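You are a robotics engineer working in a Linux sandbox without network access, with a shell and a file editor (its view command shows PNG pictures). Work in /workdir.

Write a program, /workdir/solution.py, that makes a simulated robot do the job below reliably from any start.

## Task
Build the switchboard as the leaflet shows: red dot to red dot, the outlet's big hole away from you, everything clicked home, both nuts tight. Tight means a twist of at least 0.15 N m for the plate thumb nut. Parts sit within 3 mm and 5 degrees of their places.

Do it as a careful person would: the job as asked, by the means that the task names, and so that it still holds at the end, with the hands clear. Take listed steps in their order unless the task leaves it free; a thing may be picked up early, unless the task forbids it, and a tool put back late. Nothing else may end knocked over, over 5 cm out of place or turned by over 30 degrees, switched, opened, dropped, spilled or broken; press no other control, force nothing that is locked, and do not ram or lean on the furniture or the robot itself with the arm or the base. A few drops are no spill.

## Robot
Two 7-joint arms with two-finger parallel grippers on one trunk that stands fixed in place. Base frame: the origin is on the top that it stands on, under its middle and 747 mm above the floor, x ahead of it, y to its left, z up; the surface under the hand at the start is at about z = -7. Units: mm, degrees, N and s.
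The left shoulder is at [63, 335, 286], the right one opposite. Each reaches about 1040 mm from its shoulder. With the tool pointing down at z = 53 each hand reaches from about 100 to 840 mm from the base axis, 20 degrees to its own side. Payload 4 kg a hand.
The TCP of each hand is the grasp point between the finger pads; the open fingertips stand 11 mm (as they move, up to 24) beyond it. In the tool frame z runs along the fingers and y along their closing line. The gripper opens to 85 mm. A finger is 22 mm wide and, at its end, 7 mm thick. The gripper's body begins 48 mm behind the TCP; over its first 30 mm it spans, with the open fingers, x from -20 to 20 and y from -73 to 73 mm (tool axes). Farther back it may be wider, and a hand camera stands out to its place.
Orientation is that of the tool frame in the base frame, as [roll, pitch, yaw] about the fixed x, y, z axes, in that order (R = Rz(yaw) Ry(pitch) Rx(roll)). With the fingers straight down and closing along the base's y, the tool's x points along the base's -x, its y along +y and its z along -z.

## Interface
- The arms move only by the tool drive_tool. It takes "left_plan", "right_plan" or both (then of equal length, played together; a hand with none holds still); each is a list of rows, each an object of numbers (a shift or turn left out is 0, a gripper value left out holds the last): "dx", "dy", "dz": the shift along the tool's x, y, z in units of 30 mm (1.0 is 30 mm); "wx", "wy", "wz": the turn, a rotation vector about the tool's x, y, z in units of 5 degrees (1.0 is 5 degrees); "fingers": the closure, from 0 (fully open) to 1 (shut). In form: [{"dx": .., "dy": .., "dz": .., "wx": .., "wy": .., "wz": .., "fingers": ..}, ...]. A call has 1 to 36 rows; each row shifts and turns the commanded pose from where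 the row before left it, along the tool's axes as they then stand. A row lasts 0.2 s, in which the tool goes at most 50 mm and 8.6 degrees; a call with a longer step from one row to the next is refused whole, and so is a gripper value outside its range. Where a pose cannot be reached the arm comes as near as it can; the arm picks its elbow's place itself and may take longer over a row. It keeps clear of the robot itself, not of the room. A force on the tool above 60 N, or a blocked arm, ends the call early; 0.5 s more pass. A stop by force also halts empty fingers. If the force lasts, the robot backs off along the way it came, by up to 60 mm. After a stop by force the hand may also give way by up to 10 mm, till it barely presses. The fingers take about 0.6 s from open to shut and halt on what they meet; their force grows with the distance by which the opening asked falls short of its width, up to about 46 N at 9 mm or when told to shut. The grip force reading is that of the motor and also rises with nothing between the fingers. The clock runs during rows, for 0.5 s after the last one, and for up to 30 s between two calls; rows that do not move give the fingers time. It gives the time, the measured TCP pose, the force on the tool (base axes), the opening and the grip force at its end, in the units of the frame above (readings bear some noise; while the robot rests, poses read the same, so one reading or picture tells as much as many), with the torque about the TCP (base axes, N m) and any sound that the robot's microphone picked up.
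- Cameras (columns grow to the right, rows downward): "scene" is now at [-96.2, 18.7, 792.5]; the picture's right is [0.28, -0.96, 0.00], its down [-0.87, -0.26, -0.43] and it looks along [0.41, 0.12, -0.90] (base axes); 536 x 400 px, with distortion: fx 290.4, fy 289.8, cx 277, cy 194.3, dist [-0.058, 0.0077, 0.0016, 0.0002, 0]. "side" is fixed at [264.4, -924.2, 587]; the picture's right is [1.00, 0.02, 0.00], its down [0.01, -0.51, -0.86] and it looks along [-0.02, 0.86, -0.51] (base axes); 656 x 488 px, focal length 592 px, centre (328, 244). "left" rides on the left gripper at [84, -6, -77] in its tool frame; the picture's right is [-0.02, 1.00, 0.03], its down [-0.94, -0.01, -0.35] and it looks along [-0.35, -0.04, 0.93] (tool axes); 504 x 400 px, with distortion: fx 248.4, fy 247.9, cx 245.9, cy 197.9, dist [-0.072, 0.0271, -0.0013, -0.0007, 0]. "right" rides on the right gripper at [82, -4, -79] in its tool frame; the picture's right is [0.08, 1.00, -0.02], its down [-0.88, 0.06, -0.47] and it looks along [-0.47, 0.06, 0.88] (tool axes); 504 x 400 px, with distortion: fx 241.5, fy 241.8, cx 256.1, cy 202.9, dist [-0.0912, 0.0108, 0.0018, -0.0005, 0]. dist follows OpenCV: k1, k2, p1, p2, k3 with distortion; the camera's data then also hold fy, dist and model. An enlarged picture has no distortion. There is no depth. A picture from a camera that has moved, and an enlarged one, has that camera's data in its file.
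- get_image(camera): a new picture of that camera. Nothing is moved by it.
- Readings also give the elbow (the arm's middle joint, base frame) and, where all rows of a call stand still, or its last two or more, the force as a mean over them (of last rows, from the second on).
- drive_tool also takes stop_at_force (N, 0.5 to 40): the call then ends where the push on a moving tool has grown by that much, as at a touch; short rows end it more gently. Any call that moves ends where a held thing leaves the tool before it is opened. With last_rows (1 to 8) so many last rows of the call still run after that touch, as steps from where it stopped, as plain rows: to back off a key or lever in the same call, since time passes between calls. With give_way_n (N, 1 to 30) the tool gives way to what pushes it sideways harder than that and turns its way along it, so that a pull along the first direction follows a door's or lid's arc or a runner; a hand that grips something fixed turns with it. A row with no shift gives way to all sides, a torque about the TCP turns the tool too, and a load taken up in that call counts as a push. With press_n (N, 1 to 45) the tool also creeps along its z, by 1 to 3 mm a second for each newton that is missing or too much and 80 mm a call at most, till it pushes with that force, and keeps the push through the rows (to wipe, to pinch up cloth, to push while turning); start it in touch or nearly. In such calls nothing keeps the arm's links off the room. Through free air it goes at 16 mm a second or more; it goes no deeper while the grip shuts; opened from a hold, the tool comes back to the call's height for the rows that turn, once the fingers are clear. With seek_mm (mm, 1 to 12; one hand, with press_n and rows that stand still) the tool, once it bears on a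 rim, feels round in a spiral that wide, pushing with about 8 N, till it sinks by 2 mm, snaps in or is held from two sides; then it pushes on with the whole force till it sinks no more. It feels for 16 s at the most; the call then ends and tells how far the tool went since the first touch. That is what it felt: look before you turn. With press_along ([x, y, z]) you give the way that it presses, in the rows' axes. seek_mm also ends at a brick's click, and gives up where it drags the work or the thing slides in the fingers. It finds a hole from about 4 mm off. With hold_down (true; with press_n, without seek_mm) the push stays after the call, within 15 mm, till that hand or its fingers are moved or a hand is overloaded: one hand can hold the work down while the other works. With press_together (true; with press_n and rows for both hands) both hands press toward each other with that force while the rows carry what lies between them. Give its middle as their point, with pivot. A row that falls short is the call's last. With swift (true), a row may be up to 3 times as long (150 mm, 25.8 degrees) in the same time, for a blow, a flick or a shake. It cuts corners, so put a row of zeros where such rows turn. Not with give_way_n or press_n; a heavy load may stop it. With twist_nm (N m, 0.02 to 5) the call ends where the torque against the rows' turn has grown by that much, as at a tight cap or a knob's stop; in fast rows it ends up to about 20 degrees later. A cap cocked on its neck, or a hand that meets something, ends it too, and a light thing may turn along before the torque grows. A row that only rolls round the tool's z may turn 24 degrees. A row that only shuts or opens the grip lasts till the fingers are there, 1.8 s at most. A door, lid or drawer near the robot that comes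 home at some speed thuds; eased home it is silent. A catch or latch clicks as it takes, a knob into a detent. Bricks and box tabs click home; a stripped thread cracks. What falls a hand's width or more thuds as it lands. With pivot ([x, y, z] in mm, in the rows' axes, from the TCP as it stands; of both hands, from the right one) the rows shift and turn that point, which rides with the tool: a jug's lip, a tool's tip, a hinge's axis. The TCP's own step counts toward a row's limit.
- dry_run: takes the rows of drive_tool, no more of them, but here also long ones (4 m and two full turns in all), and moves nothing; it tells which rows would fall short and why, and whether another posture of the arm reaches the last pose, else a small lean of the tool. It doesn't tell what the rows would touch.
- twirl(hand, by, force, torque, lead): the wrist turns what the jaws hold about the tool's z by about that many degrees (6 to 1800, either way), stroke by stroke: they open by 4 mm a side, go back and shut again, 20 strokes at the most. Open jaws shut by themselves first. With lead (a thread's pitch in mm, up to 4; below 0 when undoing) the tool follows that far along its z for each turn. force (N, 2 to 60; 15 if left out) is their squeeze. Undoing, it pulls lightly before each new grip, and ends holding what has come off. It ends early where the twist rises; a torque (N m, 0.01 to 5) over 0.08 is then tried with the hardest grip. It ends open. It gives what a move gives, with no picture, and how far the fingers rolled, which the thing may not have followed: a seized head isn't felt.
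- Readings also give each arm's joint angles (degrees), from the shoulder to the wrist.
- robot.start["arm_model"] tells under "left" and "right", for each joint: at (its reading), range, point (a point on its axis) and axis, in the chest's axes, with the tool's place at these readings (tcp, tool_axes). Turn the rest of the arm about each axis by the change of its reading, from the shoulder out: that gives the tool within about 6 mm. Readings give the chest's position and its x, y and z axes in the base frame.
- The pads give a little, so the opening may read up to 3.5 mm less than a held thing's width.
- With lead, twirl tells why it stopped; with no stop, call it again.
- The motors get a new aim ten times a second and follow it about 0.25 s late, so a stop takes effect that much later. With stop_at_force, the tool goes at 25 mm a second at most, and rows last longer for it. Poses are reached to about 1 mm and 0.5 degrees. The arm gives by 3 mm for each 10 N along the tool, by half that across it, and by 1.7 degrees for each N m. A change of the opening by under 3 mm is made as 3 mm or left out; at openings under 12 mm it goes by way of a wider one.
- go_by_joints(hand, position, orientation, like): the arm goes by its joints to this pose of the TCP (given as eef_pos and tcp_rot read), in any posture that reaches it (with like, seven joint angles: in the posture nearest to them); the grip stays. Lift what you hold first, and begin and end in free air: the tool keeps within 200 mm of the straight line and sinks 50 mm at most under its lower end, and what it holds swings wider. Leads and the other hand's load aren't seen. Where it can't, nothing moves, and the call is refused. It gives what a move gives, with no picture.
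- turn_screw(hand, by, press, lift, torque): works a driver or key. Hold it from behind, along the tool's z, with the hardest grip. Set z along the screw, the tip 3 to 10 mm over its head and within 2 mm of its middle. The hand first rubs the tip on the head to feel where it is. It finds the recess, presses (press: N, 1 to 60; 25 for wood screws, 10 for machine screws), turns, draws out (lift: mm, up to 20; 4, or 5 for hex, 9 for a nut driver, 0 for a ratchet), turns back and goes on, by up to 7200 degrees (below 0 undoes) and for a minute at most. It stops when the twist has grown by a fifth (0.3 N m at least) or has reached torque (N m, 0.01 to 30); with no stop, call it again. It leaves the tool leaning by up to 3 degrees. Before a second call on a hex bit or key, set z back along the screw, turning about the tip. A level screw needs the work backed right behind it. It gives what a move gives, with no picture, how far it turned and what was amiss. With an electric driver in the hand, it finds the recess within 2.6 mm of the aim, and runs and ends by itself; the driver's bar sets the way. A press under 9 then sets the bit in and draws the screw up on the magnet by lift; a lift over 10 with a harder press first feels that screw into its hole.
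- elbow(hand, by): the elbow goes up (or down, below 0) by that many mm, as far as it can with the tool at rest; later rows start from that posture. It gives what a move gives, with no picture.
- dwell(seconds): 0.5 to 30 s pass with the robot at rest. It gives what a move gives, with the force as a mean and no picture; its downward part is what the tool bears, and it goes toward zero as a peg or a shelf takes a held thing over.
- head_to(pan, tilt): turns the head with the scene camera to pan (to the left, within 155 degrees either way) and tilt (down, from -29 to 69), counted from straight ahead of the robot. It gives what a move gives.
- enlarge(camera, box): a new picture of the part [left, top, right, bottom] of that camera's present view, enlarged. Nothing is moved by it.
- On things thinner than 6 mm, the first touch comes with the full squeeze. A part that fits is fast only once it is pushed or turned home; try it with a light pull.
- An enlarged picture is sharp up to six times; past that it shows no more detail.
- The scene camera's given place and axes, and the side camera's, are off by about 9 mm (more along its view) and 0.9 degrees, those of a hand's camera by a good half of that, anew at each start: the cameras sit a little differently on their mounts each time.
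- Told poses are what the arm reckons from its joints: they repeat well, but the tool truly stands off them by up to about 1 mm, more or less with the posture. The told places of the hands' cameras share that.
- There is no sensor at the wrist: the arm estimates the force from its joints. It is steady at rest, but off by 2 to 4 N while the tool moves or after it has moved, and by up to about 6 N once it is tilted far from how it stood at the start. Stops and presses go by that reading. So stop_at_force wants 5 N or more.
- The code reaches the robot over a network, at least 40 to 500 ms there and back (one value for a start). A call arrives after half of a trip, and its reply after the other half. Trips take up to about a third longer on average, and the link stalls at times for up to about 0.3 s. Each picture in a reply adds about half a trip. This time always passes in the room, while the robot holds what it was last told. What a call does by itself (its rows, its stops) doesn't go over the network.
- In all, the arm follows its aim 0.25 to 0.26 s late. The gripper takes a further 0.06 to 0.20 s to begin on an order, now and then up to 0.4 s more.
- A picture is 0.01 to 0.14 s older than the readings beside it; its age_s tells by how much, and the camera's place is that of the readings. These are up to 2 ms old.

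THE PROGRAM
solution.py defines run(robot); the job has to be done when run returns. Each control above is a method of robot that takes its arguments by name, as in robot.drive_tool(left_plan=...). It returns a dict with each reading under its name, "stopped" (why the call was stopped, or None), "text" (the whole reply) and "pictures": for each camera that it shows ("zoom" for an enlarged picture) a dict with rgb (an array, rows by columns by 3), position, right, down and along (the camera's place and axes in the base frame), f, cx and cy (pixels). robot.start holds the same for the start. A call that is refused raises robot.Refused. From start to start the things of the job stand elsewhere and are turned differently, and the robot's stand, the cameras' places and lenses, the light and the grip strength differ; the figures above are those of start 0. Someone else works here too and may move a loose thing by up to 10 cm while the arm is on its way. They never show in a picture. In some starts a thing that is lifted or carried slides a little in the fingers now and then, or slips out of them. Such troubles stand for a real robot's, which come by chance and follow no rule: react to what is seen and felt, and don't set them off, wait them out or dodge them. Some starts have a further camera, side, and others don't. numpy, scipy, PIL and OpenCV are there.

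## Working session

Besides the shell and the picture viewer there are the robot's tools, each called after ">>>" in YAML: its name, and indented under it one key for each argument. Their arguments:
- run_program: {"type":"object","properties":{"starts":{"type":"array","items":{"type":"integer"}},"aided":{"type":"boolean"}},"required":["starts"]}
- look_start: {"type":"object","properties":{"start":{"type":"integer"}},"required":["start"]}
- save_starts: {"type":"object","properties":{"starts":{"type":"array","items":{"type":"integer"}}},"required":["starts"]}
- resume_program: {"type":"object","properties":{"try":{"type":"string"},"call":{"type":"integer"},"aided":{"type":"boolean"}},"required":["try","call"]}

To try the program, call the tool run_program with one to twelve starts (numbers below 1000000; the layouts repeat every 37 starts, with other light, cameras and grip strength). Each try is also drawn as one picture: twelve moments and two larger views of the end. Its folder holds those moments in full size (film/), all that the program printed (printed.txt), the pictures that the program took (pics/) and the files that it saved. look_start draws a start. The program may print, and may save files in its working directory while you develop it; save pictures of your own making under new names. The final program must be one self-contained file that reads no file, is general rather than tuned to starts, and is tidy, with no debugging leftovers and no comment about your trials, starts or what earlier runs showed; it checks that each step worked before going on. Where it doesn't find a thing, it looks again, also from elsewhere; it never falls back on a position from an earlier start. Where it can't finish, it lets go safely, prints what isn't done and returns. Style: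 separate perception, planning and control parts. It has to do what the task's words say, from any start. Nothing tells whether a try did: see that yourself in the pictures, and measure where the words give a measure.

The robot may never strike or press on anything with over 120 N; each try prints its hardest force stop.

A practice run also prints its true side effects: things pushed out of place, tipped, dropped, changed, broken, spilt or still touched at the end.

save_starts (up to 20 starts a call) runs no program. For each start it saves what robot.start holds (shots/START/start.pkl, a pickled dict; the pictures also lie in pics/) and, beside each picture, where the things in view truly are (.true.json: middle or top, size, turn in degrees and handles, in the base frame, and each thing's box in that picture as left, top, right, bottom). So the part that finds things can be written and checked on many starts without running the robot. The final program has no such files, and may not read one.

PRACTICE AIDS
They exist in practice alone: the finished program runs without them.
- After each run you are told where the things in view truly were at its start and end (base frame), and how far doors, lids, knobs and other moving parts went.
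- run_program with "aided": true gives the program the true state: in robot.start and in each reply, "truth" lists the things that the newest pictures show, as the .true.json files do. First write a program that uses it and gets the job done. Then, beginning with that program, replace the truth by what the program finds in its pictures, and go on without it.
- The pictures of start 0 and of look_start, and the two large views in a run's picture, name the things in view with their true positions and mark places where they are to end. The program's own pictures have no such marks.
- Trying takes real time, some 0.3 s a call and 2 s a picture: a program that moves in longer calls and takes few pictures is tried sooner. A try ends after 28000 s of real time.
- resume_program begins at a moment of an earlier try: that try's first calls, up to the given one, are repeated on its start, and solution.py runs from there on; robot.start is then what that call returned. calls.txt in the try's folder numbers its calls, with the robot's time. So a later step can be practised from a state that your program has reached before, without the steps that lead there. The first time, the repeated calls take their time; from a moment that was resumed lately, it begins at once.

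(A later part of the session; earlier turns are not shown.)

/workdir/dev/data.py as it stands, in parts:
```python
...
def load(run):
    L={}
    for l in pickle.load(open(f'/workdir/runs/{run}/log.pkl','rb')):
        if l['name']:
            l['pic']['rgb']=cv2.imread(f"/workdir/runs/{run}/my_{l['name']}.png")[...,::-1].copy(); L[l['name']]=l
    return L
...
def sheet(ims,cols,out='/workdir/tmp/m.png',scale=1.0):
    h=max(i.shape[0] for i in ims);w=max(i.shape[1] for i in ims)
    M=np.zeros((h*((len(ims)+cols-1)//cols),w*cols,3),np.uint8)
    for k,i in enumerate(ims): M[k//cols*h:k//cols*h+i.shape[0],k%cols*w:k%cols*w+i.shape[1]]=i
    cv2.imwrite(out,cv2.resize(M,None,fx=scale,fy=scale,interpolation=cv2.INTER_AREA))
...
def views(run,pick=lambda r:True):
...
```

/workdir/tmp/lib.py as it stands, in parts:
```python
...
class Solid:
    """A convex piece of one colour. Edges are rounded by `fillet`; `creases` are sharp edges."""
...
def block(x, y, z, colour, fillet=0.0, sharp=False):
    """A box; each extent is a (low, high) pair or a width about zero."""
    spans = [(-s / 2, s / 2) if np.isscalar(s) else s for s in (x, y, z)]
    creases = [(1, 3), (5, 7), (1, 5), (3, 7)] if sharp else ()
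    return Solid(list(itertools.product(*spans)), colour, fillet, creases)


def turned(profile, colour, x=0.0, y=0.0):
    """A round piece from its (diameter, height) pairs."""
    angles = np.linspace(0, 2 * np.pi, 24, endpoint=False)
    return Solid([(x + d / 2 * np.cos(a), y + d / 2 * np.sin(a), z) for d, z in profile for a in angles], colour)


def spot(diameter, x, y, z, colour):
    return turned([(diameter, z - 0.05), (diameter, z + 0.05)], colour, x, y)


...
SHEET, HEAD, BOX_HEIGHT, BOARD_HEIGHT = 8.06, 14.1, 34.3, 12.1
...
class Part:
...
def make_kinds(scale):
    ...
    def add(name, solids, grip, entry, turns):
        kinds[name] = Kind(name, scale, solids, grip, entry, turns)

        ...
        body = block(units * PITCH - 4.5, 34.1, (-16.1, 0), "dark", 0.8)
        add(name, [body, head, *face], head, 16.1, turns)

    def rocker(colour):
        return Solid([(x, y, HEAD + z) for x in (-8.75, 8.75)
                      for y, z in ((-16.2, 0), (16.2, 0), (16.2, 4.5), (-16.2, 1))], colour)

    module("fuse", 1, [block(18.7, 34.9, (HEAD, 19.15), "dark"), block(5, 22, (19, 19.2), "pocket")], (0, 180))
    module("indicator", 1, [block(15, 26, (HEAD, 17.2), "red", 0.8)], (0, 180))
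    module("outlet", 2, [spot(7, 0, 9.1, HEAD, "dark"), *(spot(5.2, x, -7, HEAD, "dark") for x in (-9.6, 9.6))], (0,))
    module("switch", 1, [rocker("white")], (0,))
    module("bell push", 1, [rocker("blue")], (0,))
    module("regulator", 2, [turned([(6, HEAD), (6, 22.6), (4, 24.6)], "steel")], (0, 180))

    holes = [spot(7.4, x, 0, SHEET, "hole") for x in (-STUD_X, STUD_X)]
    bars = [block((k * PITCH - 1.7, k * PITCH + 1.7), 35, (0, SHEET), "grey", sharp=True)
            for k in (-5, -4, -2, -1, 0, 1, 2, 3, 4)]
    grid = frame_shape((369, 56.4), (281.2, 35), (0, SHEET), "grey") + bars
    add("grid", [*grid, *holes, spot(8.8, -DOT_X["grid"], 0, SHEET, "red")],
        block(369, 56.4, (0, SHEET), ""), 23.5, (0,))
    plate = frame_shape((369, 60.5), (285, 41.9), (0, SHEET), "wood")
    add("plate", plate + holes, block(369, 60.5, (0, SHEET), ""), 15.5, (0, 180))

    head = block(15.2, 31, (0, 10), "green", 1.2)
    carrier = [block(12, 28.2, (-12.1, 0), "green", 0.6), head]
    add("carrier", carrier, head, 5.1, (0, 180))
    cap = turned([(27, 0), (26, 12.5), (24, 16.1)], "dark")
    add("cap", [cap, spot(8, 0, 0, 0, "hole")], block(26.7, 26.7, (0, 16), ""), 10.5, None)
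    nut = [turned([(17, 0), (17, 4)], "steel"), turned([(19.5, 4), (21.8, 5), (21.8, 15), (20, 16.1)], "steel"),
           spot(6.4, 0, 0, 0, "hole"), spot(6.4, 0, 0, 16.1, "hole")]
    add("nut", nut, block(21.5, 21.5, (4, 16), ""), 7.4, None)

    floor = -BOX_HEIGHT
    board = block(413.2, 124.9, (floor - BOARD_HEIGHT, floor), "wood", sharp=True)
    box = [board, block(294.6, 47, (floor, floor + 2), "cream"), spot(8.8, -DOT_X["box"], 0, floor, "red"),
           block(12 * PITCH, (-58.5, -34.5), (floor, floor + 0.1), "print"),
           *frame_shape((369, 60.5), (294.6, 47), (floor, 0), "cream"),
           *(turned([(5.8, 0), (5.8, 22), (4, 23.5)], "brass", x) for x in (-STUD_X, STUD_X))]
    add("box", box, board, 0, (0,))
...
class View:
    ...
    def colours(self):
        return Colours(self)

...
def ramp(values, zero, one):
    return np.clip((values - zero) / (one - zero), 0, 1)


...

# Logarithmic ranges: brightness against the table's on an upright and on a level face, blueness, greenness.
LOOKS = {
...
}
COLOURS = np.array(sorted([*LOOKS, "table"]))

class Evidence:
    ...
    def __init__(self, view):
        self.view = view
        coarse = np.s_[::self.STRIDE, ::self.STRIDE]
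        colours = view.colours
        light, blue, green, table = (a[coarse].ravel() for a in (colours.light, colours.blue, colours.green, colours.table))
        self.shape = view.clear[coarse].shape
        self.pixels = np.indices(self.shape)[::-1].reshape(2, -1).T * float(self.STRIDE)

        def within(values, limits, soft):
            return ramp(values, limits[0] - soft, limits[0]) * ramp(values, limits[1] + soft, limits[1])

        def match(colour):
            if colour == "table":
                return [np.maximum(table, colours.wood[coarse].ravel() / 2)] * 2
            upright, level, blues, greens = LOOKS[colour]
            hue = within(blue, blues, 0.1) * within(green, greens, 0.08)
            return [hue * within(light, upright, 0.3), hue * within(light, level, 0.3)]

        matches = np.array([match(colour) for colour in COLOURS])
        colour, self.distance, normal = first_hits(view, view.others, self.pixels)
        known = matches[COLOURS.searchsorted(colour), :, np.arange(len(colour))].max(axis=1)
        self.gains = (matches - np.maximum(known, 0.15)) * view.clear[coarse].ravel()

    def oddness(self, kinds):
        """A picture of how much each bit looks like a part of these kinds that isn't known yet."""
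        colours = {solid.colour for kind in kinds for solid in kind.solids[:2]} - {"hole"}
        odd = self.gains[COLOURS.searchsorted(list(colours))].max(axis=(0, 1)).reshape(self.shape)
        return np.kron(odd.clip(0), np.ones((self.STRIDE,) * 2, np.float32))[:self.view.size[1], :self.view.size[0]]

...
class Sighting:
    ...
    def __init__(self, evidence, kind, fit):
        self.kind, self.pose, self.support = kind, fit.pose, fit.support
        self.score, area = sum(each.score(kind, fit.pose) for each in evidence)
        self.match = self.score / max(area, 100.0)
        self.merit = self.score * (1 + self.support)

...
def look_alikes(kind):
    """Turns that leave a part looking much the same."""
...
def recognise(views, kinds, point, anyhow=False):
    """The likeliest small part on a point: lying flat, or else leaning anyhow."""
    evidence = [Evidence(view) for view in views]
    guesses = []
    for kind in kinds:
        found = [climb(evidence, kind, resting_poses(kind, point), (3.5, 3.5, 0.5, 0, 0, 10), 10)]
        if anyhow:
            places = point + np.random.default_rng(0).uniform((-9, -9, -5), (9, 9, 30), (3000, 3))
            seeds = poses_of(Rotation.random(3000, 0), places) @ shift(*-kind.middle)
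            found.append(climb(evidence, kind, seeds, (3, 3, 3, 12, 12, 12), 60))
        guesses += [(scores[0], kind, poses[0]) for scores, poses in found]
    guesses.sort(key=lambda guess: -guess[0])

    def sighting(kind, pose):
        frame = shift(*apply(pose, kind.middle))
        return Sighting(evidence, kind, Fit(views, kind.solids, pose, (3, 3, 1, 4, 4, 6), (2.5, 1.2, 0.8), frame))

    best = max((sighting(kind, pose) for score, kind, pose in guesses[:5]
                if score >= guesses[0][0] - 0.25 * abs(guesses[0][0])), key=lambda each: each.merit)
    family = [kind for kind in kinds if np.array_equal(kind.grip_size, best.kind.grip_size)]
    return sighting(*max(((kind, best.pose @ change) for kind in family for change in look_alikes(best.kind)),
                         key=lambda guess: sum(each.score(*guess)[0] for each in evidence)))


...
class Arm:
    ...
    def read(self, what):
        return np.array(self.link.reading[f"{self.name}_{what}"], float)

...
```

```bash
cd /workdir && export OMP_NUM_THREADS=1 OPENBLAS_NUM_THREADS=1; cat > dev/t18.py <<'E'
from t16 import *
ims=[]
for s in (3,8,9,14):
    R=[r for r in pickle.load(open(f'tmp/rec{s}.pkl','rb')) if r[0] in sys.argv[1:]]
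    for n,pose,ids in R:
        for v in views(f'017_start{s}',lambda r:r['id'] in ids): ims.append((v.rgb[110:-110,165:-165,::-1]*1.3).clip(0,255).astype(np.uint8))
sheet(ims,9,scale=1.15)
E
python3 dev/t18.py nut cap
```

```text
(no output)
```

View /workdir/tmp/m.png

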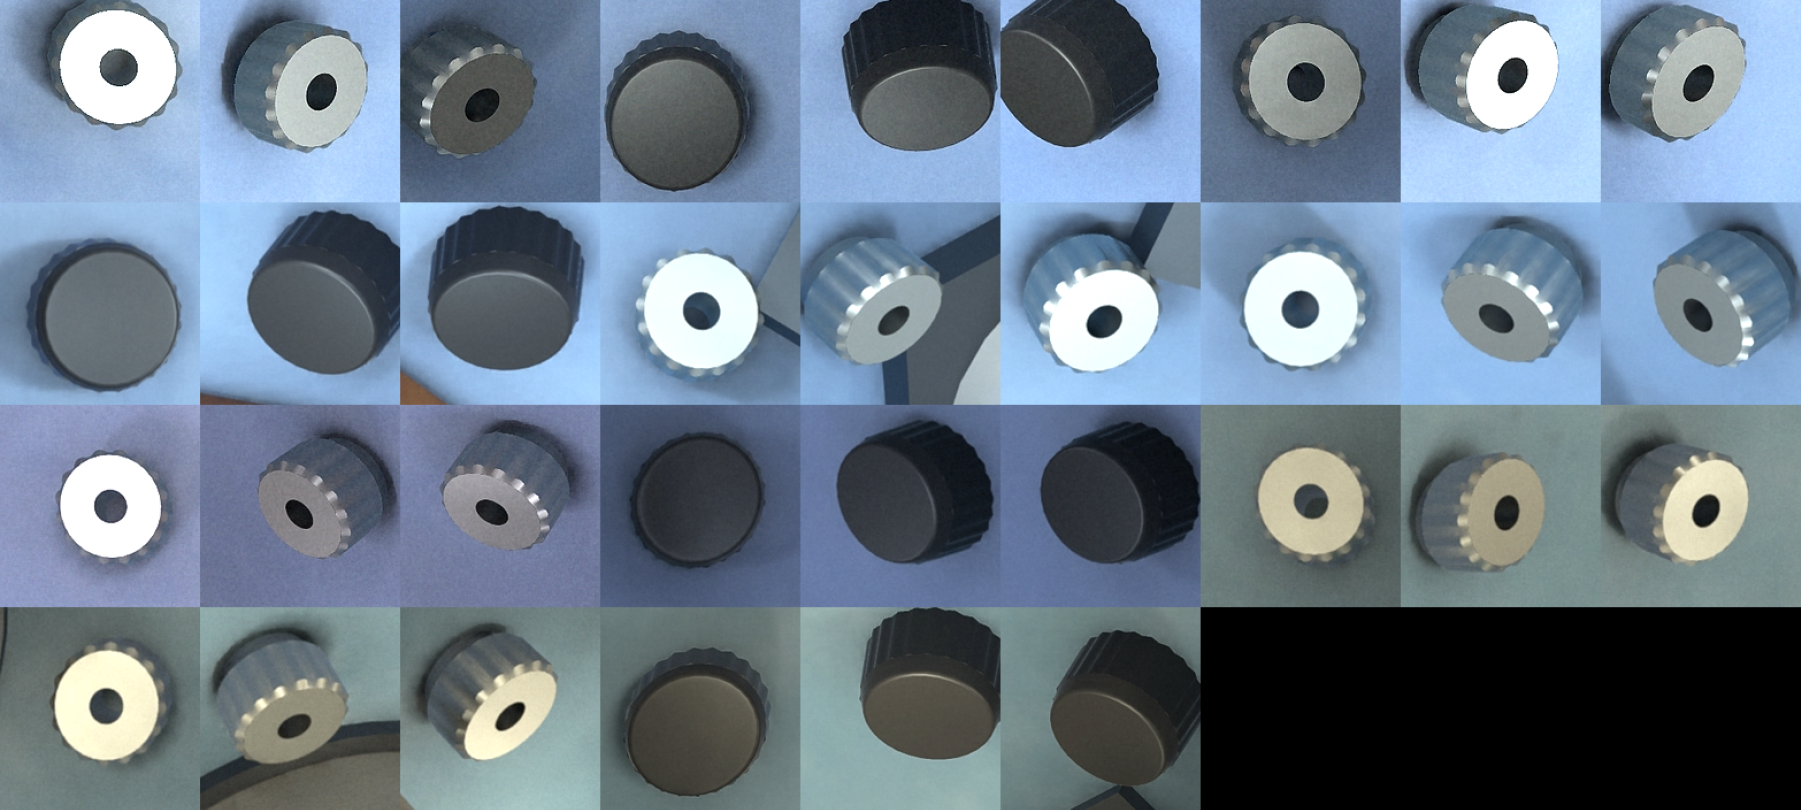

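```bash
cd /workdir && python3 - <<'E'
p='src/b_solid.py';s=open(p).read()
s=s.replace('''        return Solid([(x, y, HEAD + z) for x in (-8.75, 8.75)
                      for y, z in ((-16.2, 0), (16.2, 0), (16.2, 4.5), (-16.2, 1))], colour)''',
'''        return Solid([(x, y, HEAD + z) for x in (-8.8, 8.8) for y, z in ((-11.2, 0), (16.4, 0), (15.9, 4.4))], colour)''')
s=s.replace('block(15, 26, (HEAD, 17.2), "red", 0.8)','block(16, 24, (HEAD - 1, 17.1), "red", 0.8)')
s=s.replace('head = block(15.2, 31, (0, 10), "green", 1.2)','head = block(14.8, 30.8, (0, 9.7), "green", 1.2)')
a=s.index('    cap = turned(');b=s.index('    add("nut"')
s=s[:a]+'''    cap = [turned([(26.4, 0), (26.4, 12)], "dark"), turned([(24.6, 12), (24.6, 15.2), (23, 16.1)], "dark"),
           spot(8, 0, 0, 0, "hole")]
    add("cap", cap, block(26.7, 26.7, (0, 12), ""), 10.5, None)
    nut = [turned([(19, 4), (21.4, 5), (21.4, 14.9), (19, 16)], "mirror"), spot(18.8, 0, 0, 16, "steel"),
           turned([(17, 0.1), (17, 4)], "mirror"), spot(16.8, 0, 0, 0.1, "steel"),
           spot(6.2, 0, 0, 0, "hole"), spot(6.2, 0, 0, 16.1, "hole")]
'''+s[b:]
open(p,'w').write(s)
p='src/g_recognise.py';s=open(p).read()
a=s.index('# Logarithmic');b=s.index('COLOURS =')
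s=s[:a]+'''# Logarithmic ranges: brightness against the table's and blueness, first on upright faces, which mirror
# the table, then on level ones; last the greenness.
LOOKS = {
    "white": ((-0.5, 3.0), (-0.15, 0.12), (0.3, 3.0), (-0.12, 0.1), (-0.03, 0.03)),
    "dark": ((-4.0, -0.85), (-0.1, 0.35), (-2.0, -0.35), (-0.1, 0.1), (-0.05, 0.06)),
    "hole": ((-4.0, -0.6), (-1.0, 0.4), (-4.0, -0.5), (-1.0, 0.4), (-0.2, 0.2)),
    "pocket": ((-4.0, -0.6), (-2.0, 0.2), (-4.0, -0.2), (-2.0, 0.2), (-0.1, 1.0)),
    "steel": ((-0.8, 0.6), (-0.12, 0.3), (-0.3, 1.5), (-0.12, 0.08), (-0.04, 0.04)),
    "mirror": ((-0.9, 0.6), (-0.12, 0.4), (-0.6, 1.2), (-0.12, 0.2), (-0.06, 0.06)),
    "grey": ((-1.5, -0.4), (-0.15, 0.2), (-0.3, 0.4), (-0.07, 0.07), (-0.04, 0.04)),
    "cream": ((-0.7, 0.5), (-0.4, -0.12), (-0.2, 1.0), (-0.3, -0.08), (-0.02, 0.12)),
    "green": ((-2.0, 1.0), (0.0, 0.7), (-1.0, 1.0), (-0.1, 0.5), (0.16, 2.0)),
    "blue": ((-2.0, 1.0), (0.5, 3.0), (-1.0, 1.0), (0.5, 3.0), (-0.3, 0.16)),
    "red": ((-2.0, 1.0), (-3.0, 0.0), (-1.0, 1.0), (-3.0, -0.2), (-2.0, -0.22)),
    "wood": ((-2.0, 0.0), (-1.2, -0.1), (-1.2, 0.4), (-1.3, -0.25), (-0.2, 0.12)),
    "brass": ((-2.0, 2.0), (-3.0, -0.4), (-1.0, 2.0), (-3.0, -0.3), (0.0, 1.0)),
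    "print": ((-4.0, 3.0), (-3.0, 3.0), (-4.0, 3.0), (-3.0, 3.0), (-3.0, 3.0)),
}
'''+s[b:]
s=s.replace('''                return [np.maximum(table, colours.wood[coarse].ravel() / 2)] * 2
            upright, level, blues, greens = LOOKS[colour]
            hue = within(blue, blues, 0.1) * within(green, greens, 0.08)
            return [hue * within(light, upright, 0.3), hue * within(light, level, 0.3)]
''','''                return [np.maximum(table * ramp(light, -1.2, -0.8), wood / 2)] * 2
            looks = LOOKS[colour]
            return [within(light, looks[k], 0.3) * within(blue, looks[k + 1], 0.1) * within(green, looks[4], 0.06)
                    for k in (0, 2)]
''')
s=s.replace('''        light, blue, green, table = (a[coarse].ravel() for a in (colours.light, colours.blue, colours.green, colours.table))
''','''        light, blue, green, table, wood = (layer[coarse].ravel() for layer in (
            colours.light, colours.blue, colours.green, colours.table, colours.wood))
''')
s=s.replace('''        colours = {solid.colour for kind in kinds for solid in kind.solids[:2]} - {"hole"}''','''        colours = {solid.colour for kind in kinds for solid in kind.solids[:2]} - {"mirror"}''')
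s=s.replace('''        self.merit = self.score * (1 + self.support)''','''        self.merit = self.score * (0.5 + self.support)
        self.edges = fit.count * fit.support''')
s=s.replace('''    family = [kind''','''    if best.kind.turns is None:
        return max((sighting(best.kind, best.pose @ change) for change in look_alikes(best.kind)),
                   key=lambda each: each.edges * (1 + 0.03 * each.pose[2, 2]))
    family = [kind''')
open(p,'w').write(s)
E
export OMP_NUM_THREADS=1 OPENBLAS_NUM_THREADS=1; cat src/[a-z]_*.py > tmp/lib.py; (python3 dev/t16.py 2 3 8 > tmp/a.txt & python3 dev/t16.py 9 14 4 > tmp/b.txt; wait); cat tmp/a.txt tmp/b.txt | awk '{a=substr($0,1,10);b=substr($0,12,10)} a!=b && !/ - / || /start/ || /^nut +nut/ || /^cap/|| /^carrier/ || / s 0\.[4567]/'
```

```text
start 2 1.021680216802168
carrier    carrier    m 0.77 s 0.75 0.6s [ 0.7 -0.9 -0.6] 91
start 3 1.051490514905149
nut        nut        m 0.62 s 0.48 0.7s [-0.9  1.8  2.5] 90
cap        cap        m 0.69 s 0.84 0.6s [-0.6  1.1  0.5] 1
nut        nut        m 0.59 s 0.45 0.7s [-0.3  0.1  1.9] 89
switch     switch     m 0.72 s 0.76 0.7s [-1.5  0.8  0.4] 89
carrier    carrier    m 0.71 s 0.92 0.5s [-1.4  0.2  0.5] 86
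switch     switch     m 0.77 s 0.78 0.7s [-0.3 -1.3 -0.5] 86
start 8 1.070460704607046
cap        cap        m 0.73 s 0.82 0.6s [ 0.8  0.  -1.6] 2
carrier    carrier    m 0.82 s 1.00 0.6s [1.1 0.  0.2] 83
nut        nut        m 0.57 s 0.57 0.7s [-0.   0.2 -0.3] 2
nut        nut        m 0.61 s 0.64 0.7s [-0.2 -0.8  0.1] 3
start 9 0.940379403794038
nut        nut        m 0.63 s 0.61 0.6s [-0.9 -0.5  0.6] 3
carrier    carrier    m 0.77 s 0.98 0.6s [-0.7 -0.9 -0.7] 83
cap        cap        m 0.78 s 0.80 0.6s [-0.2 -0.2  0.3] 0
start 14 1.002710027100271
nut        nut        m 0.65 s 0.62 0.7s [-1.3  0.3 -0.1] 4
carrier    carrier    m 0.79 s 0.94 0.6s [-0.6  0.7 -0.1] 85
nut        nut        m 0.54 s 0.66 0.6s [-0.5 -0.4 -0.4] 2
cap        cap        m 0.67 s 0.87 0.6s [ 1.2 -0.9 -1.1] 2
outlet     -          m 0.18 s 0.50 0.6s  90
regulator  -          m 0.60 s 0.50 0.6s  90
bell push  bell push  m 0.73 s 0.77 0.6s [0.5 0.3 0.7] 93
start 4 1.037940379403794
cap        cap        m 0.73 s 0.94 0.6s [-0.9  0.6 -0.5] 3
```

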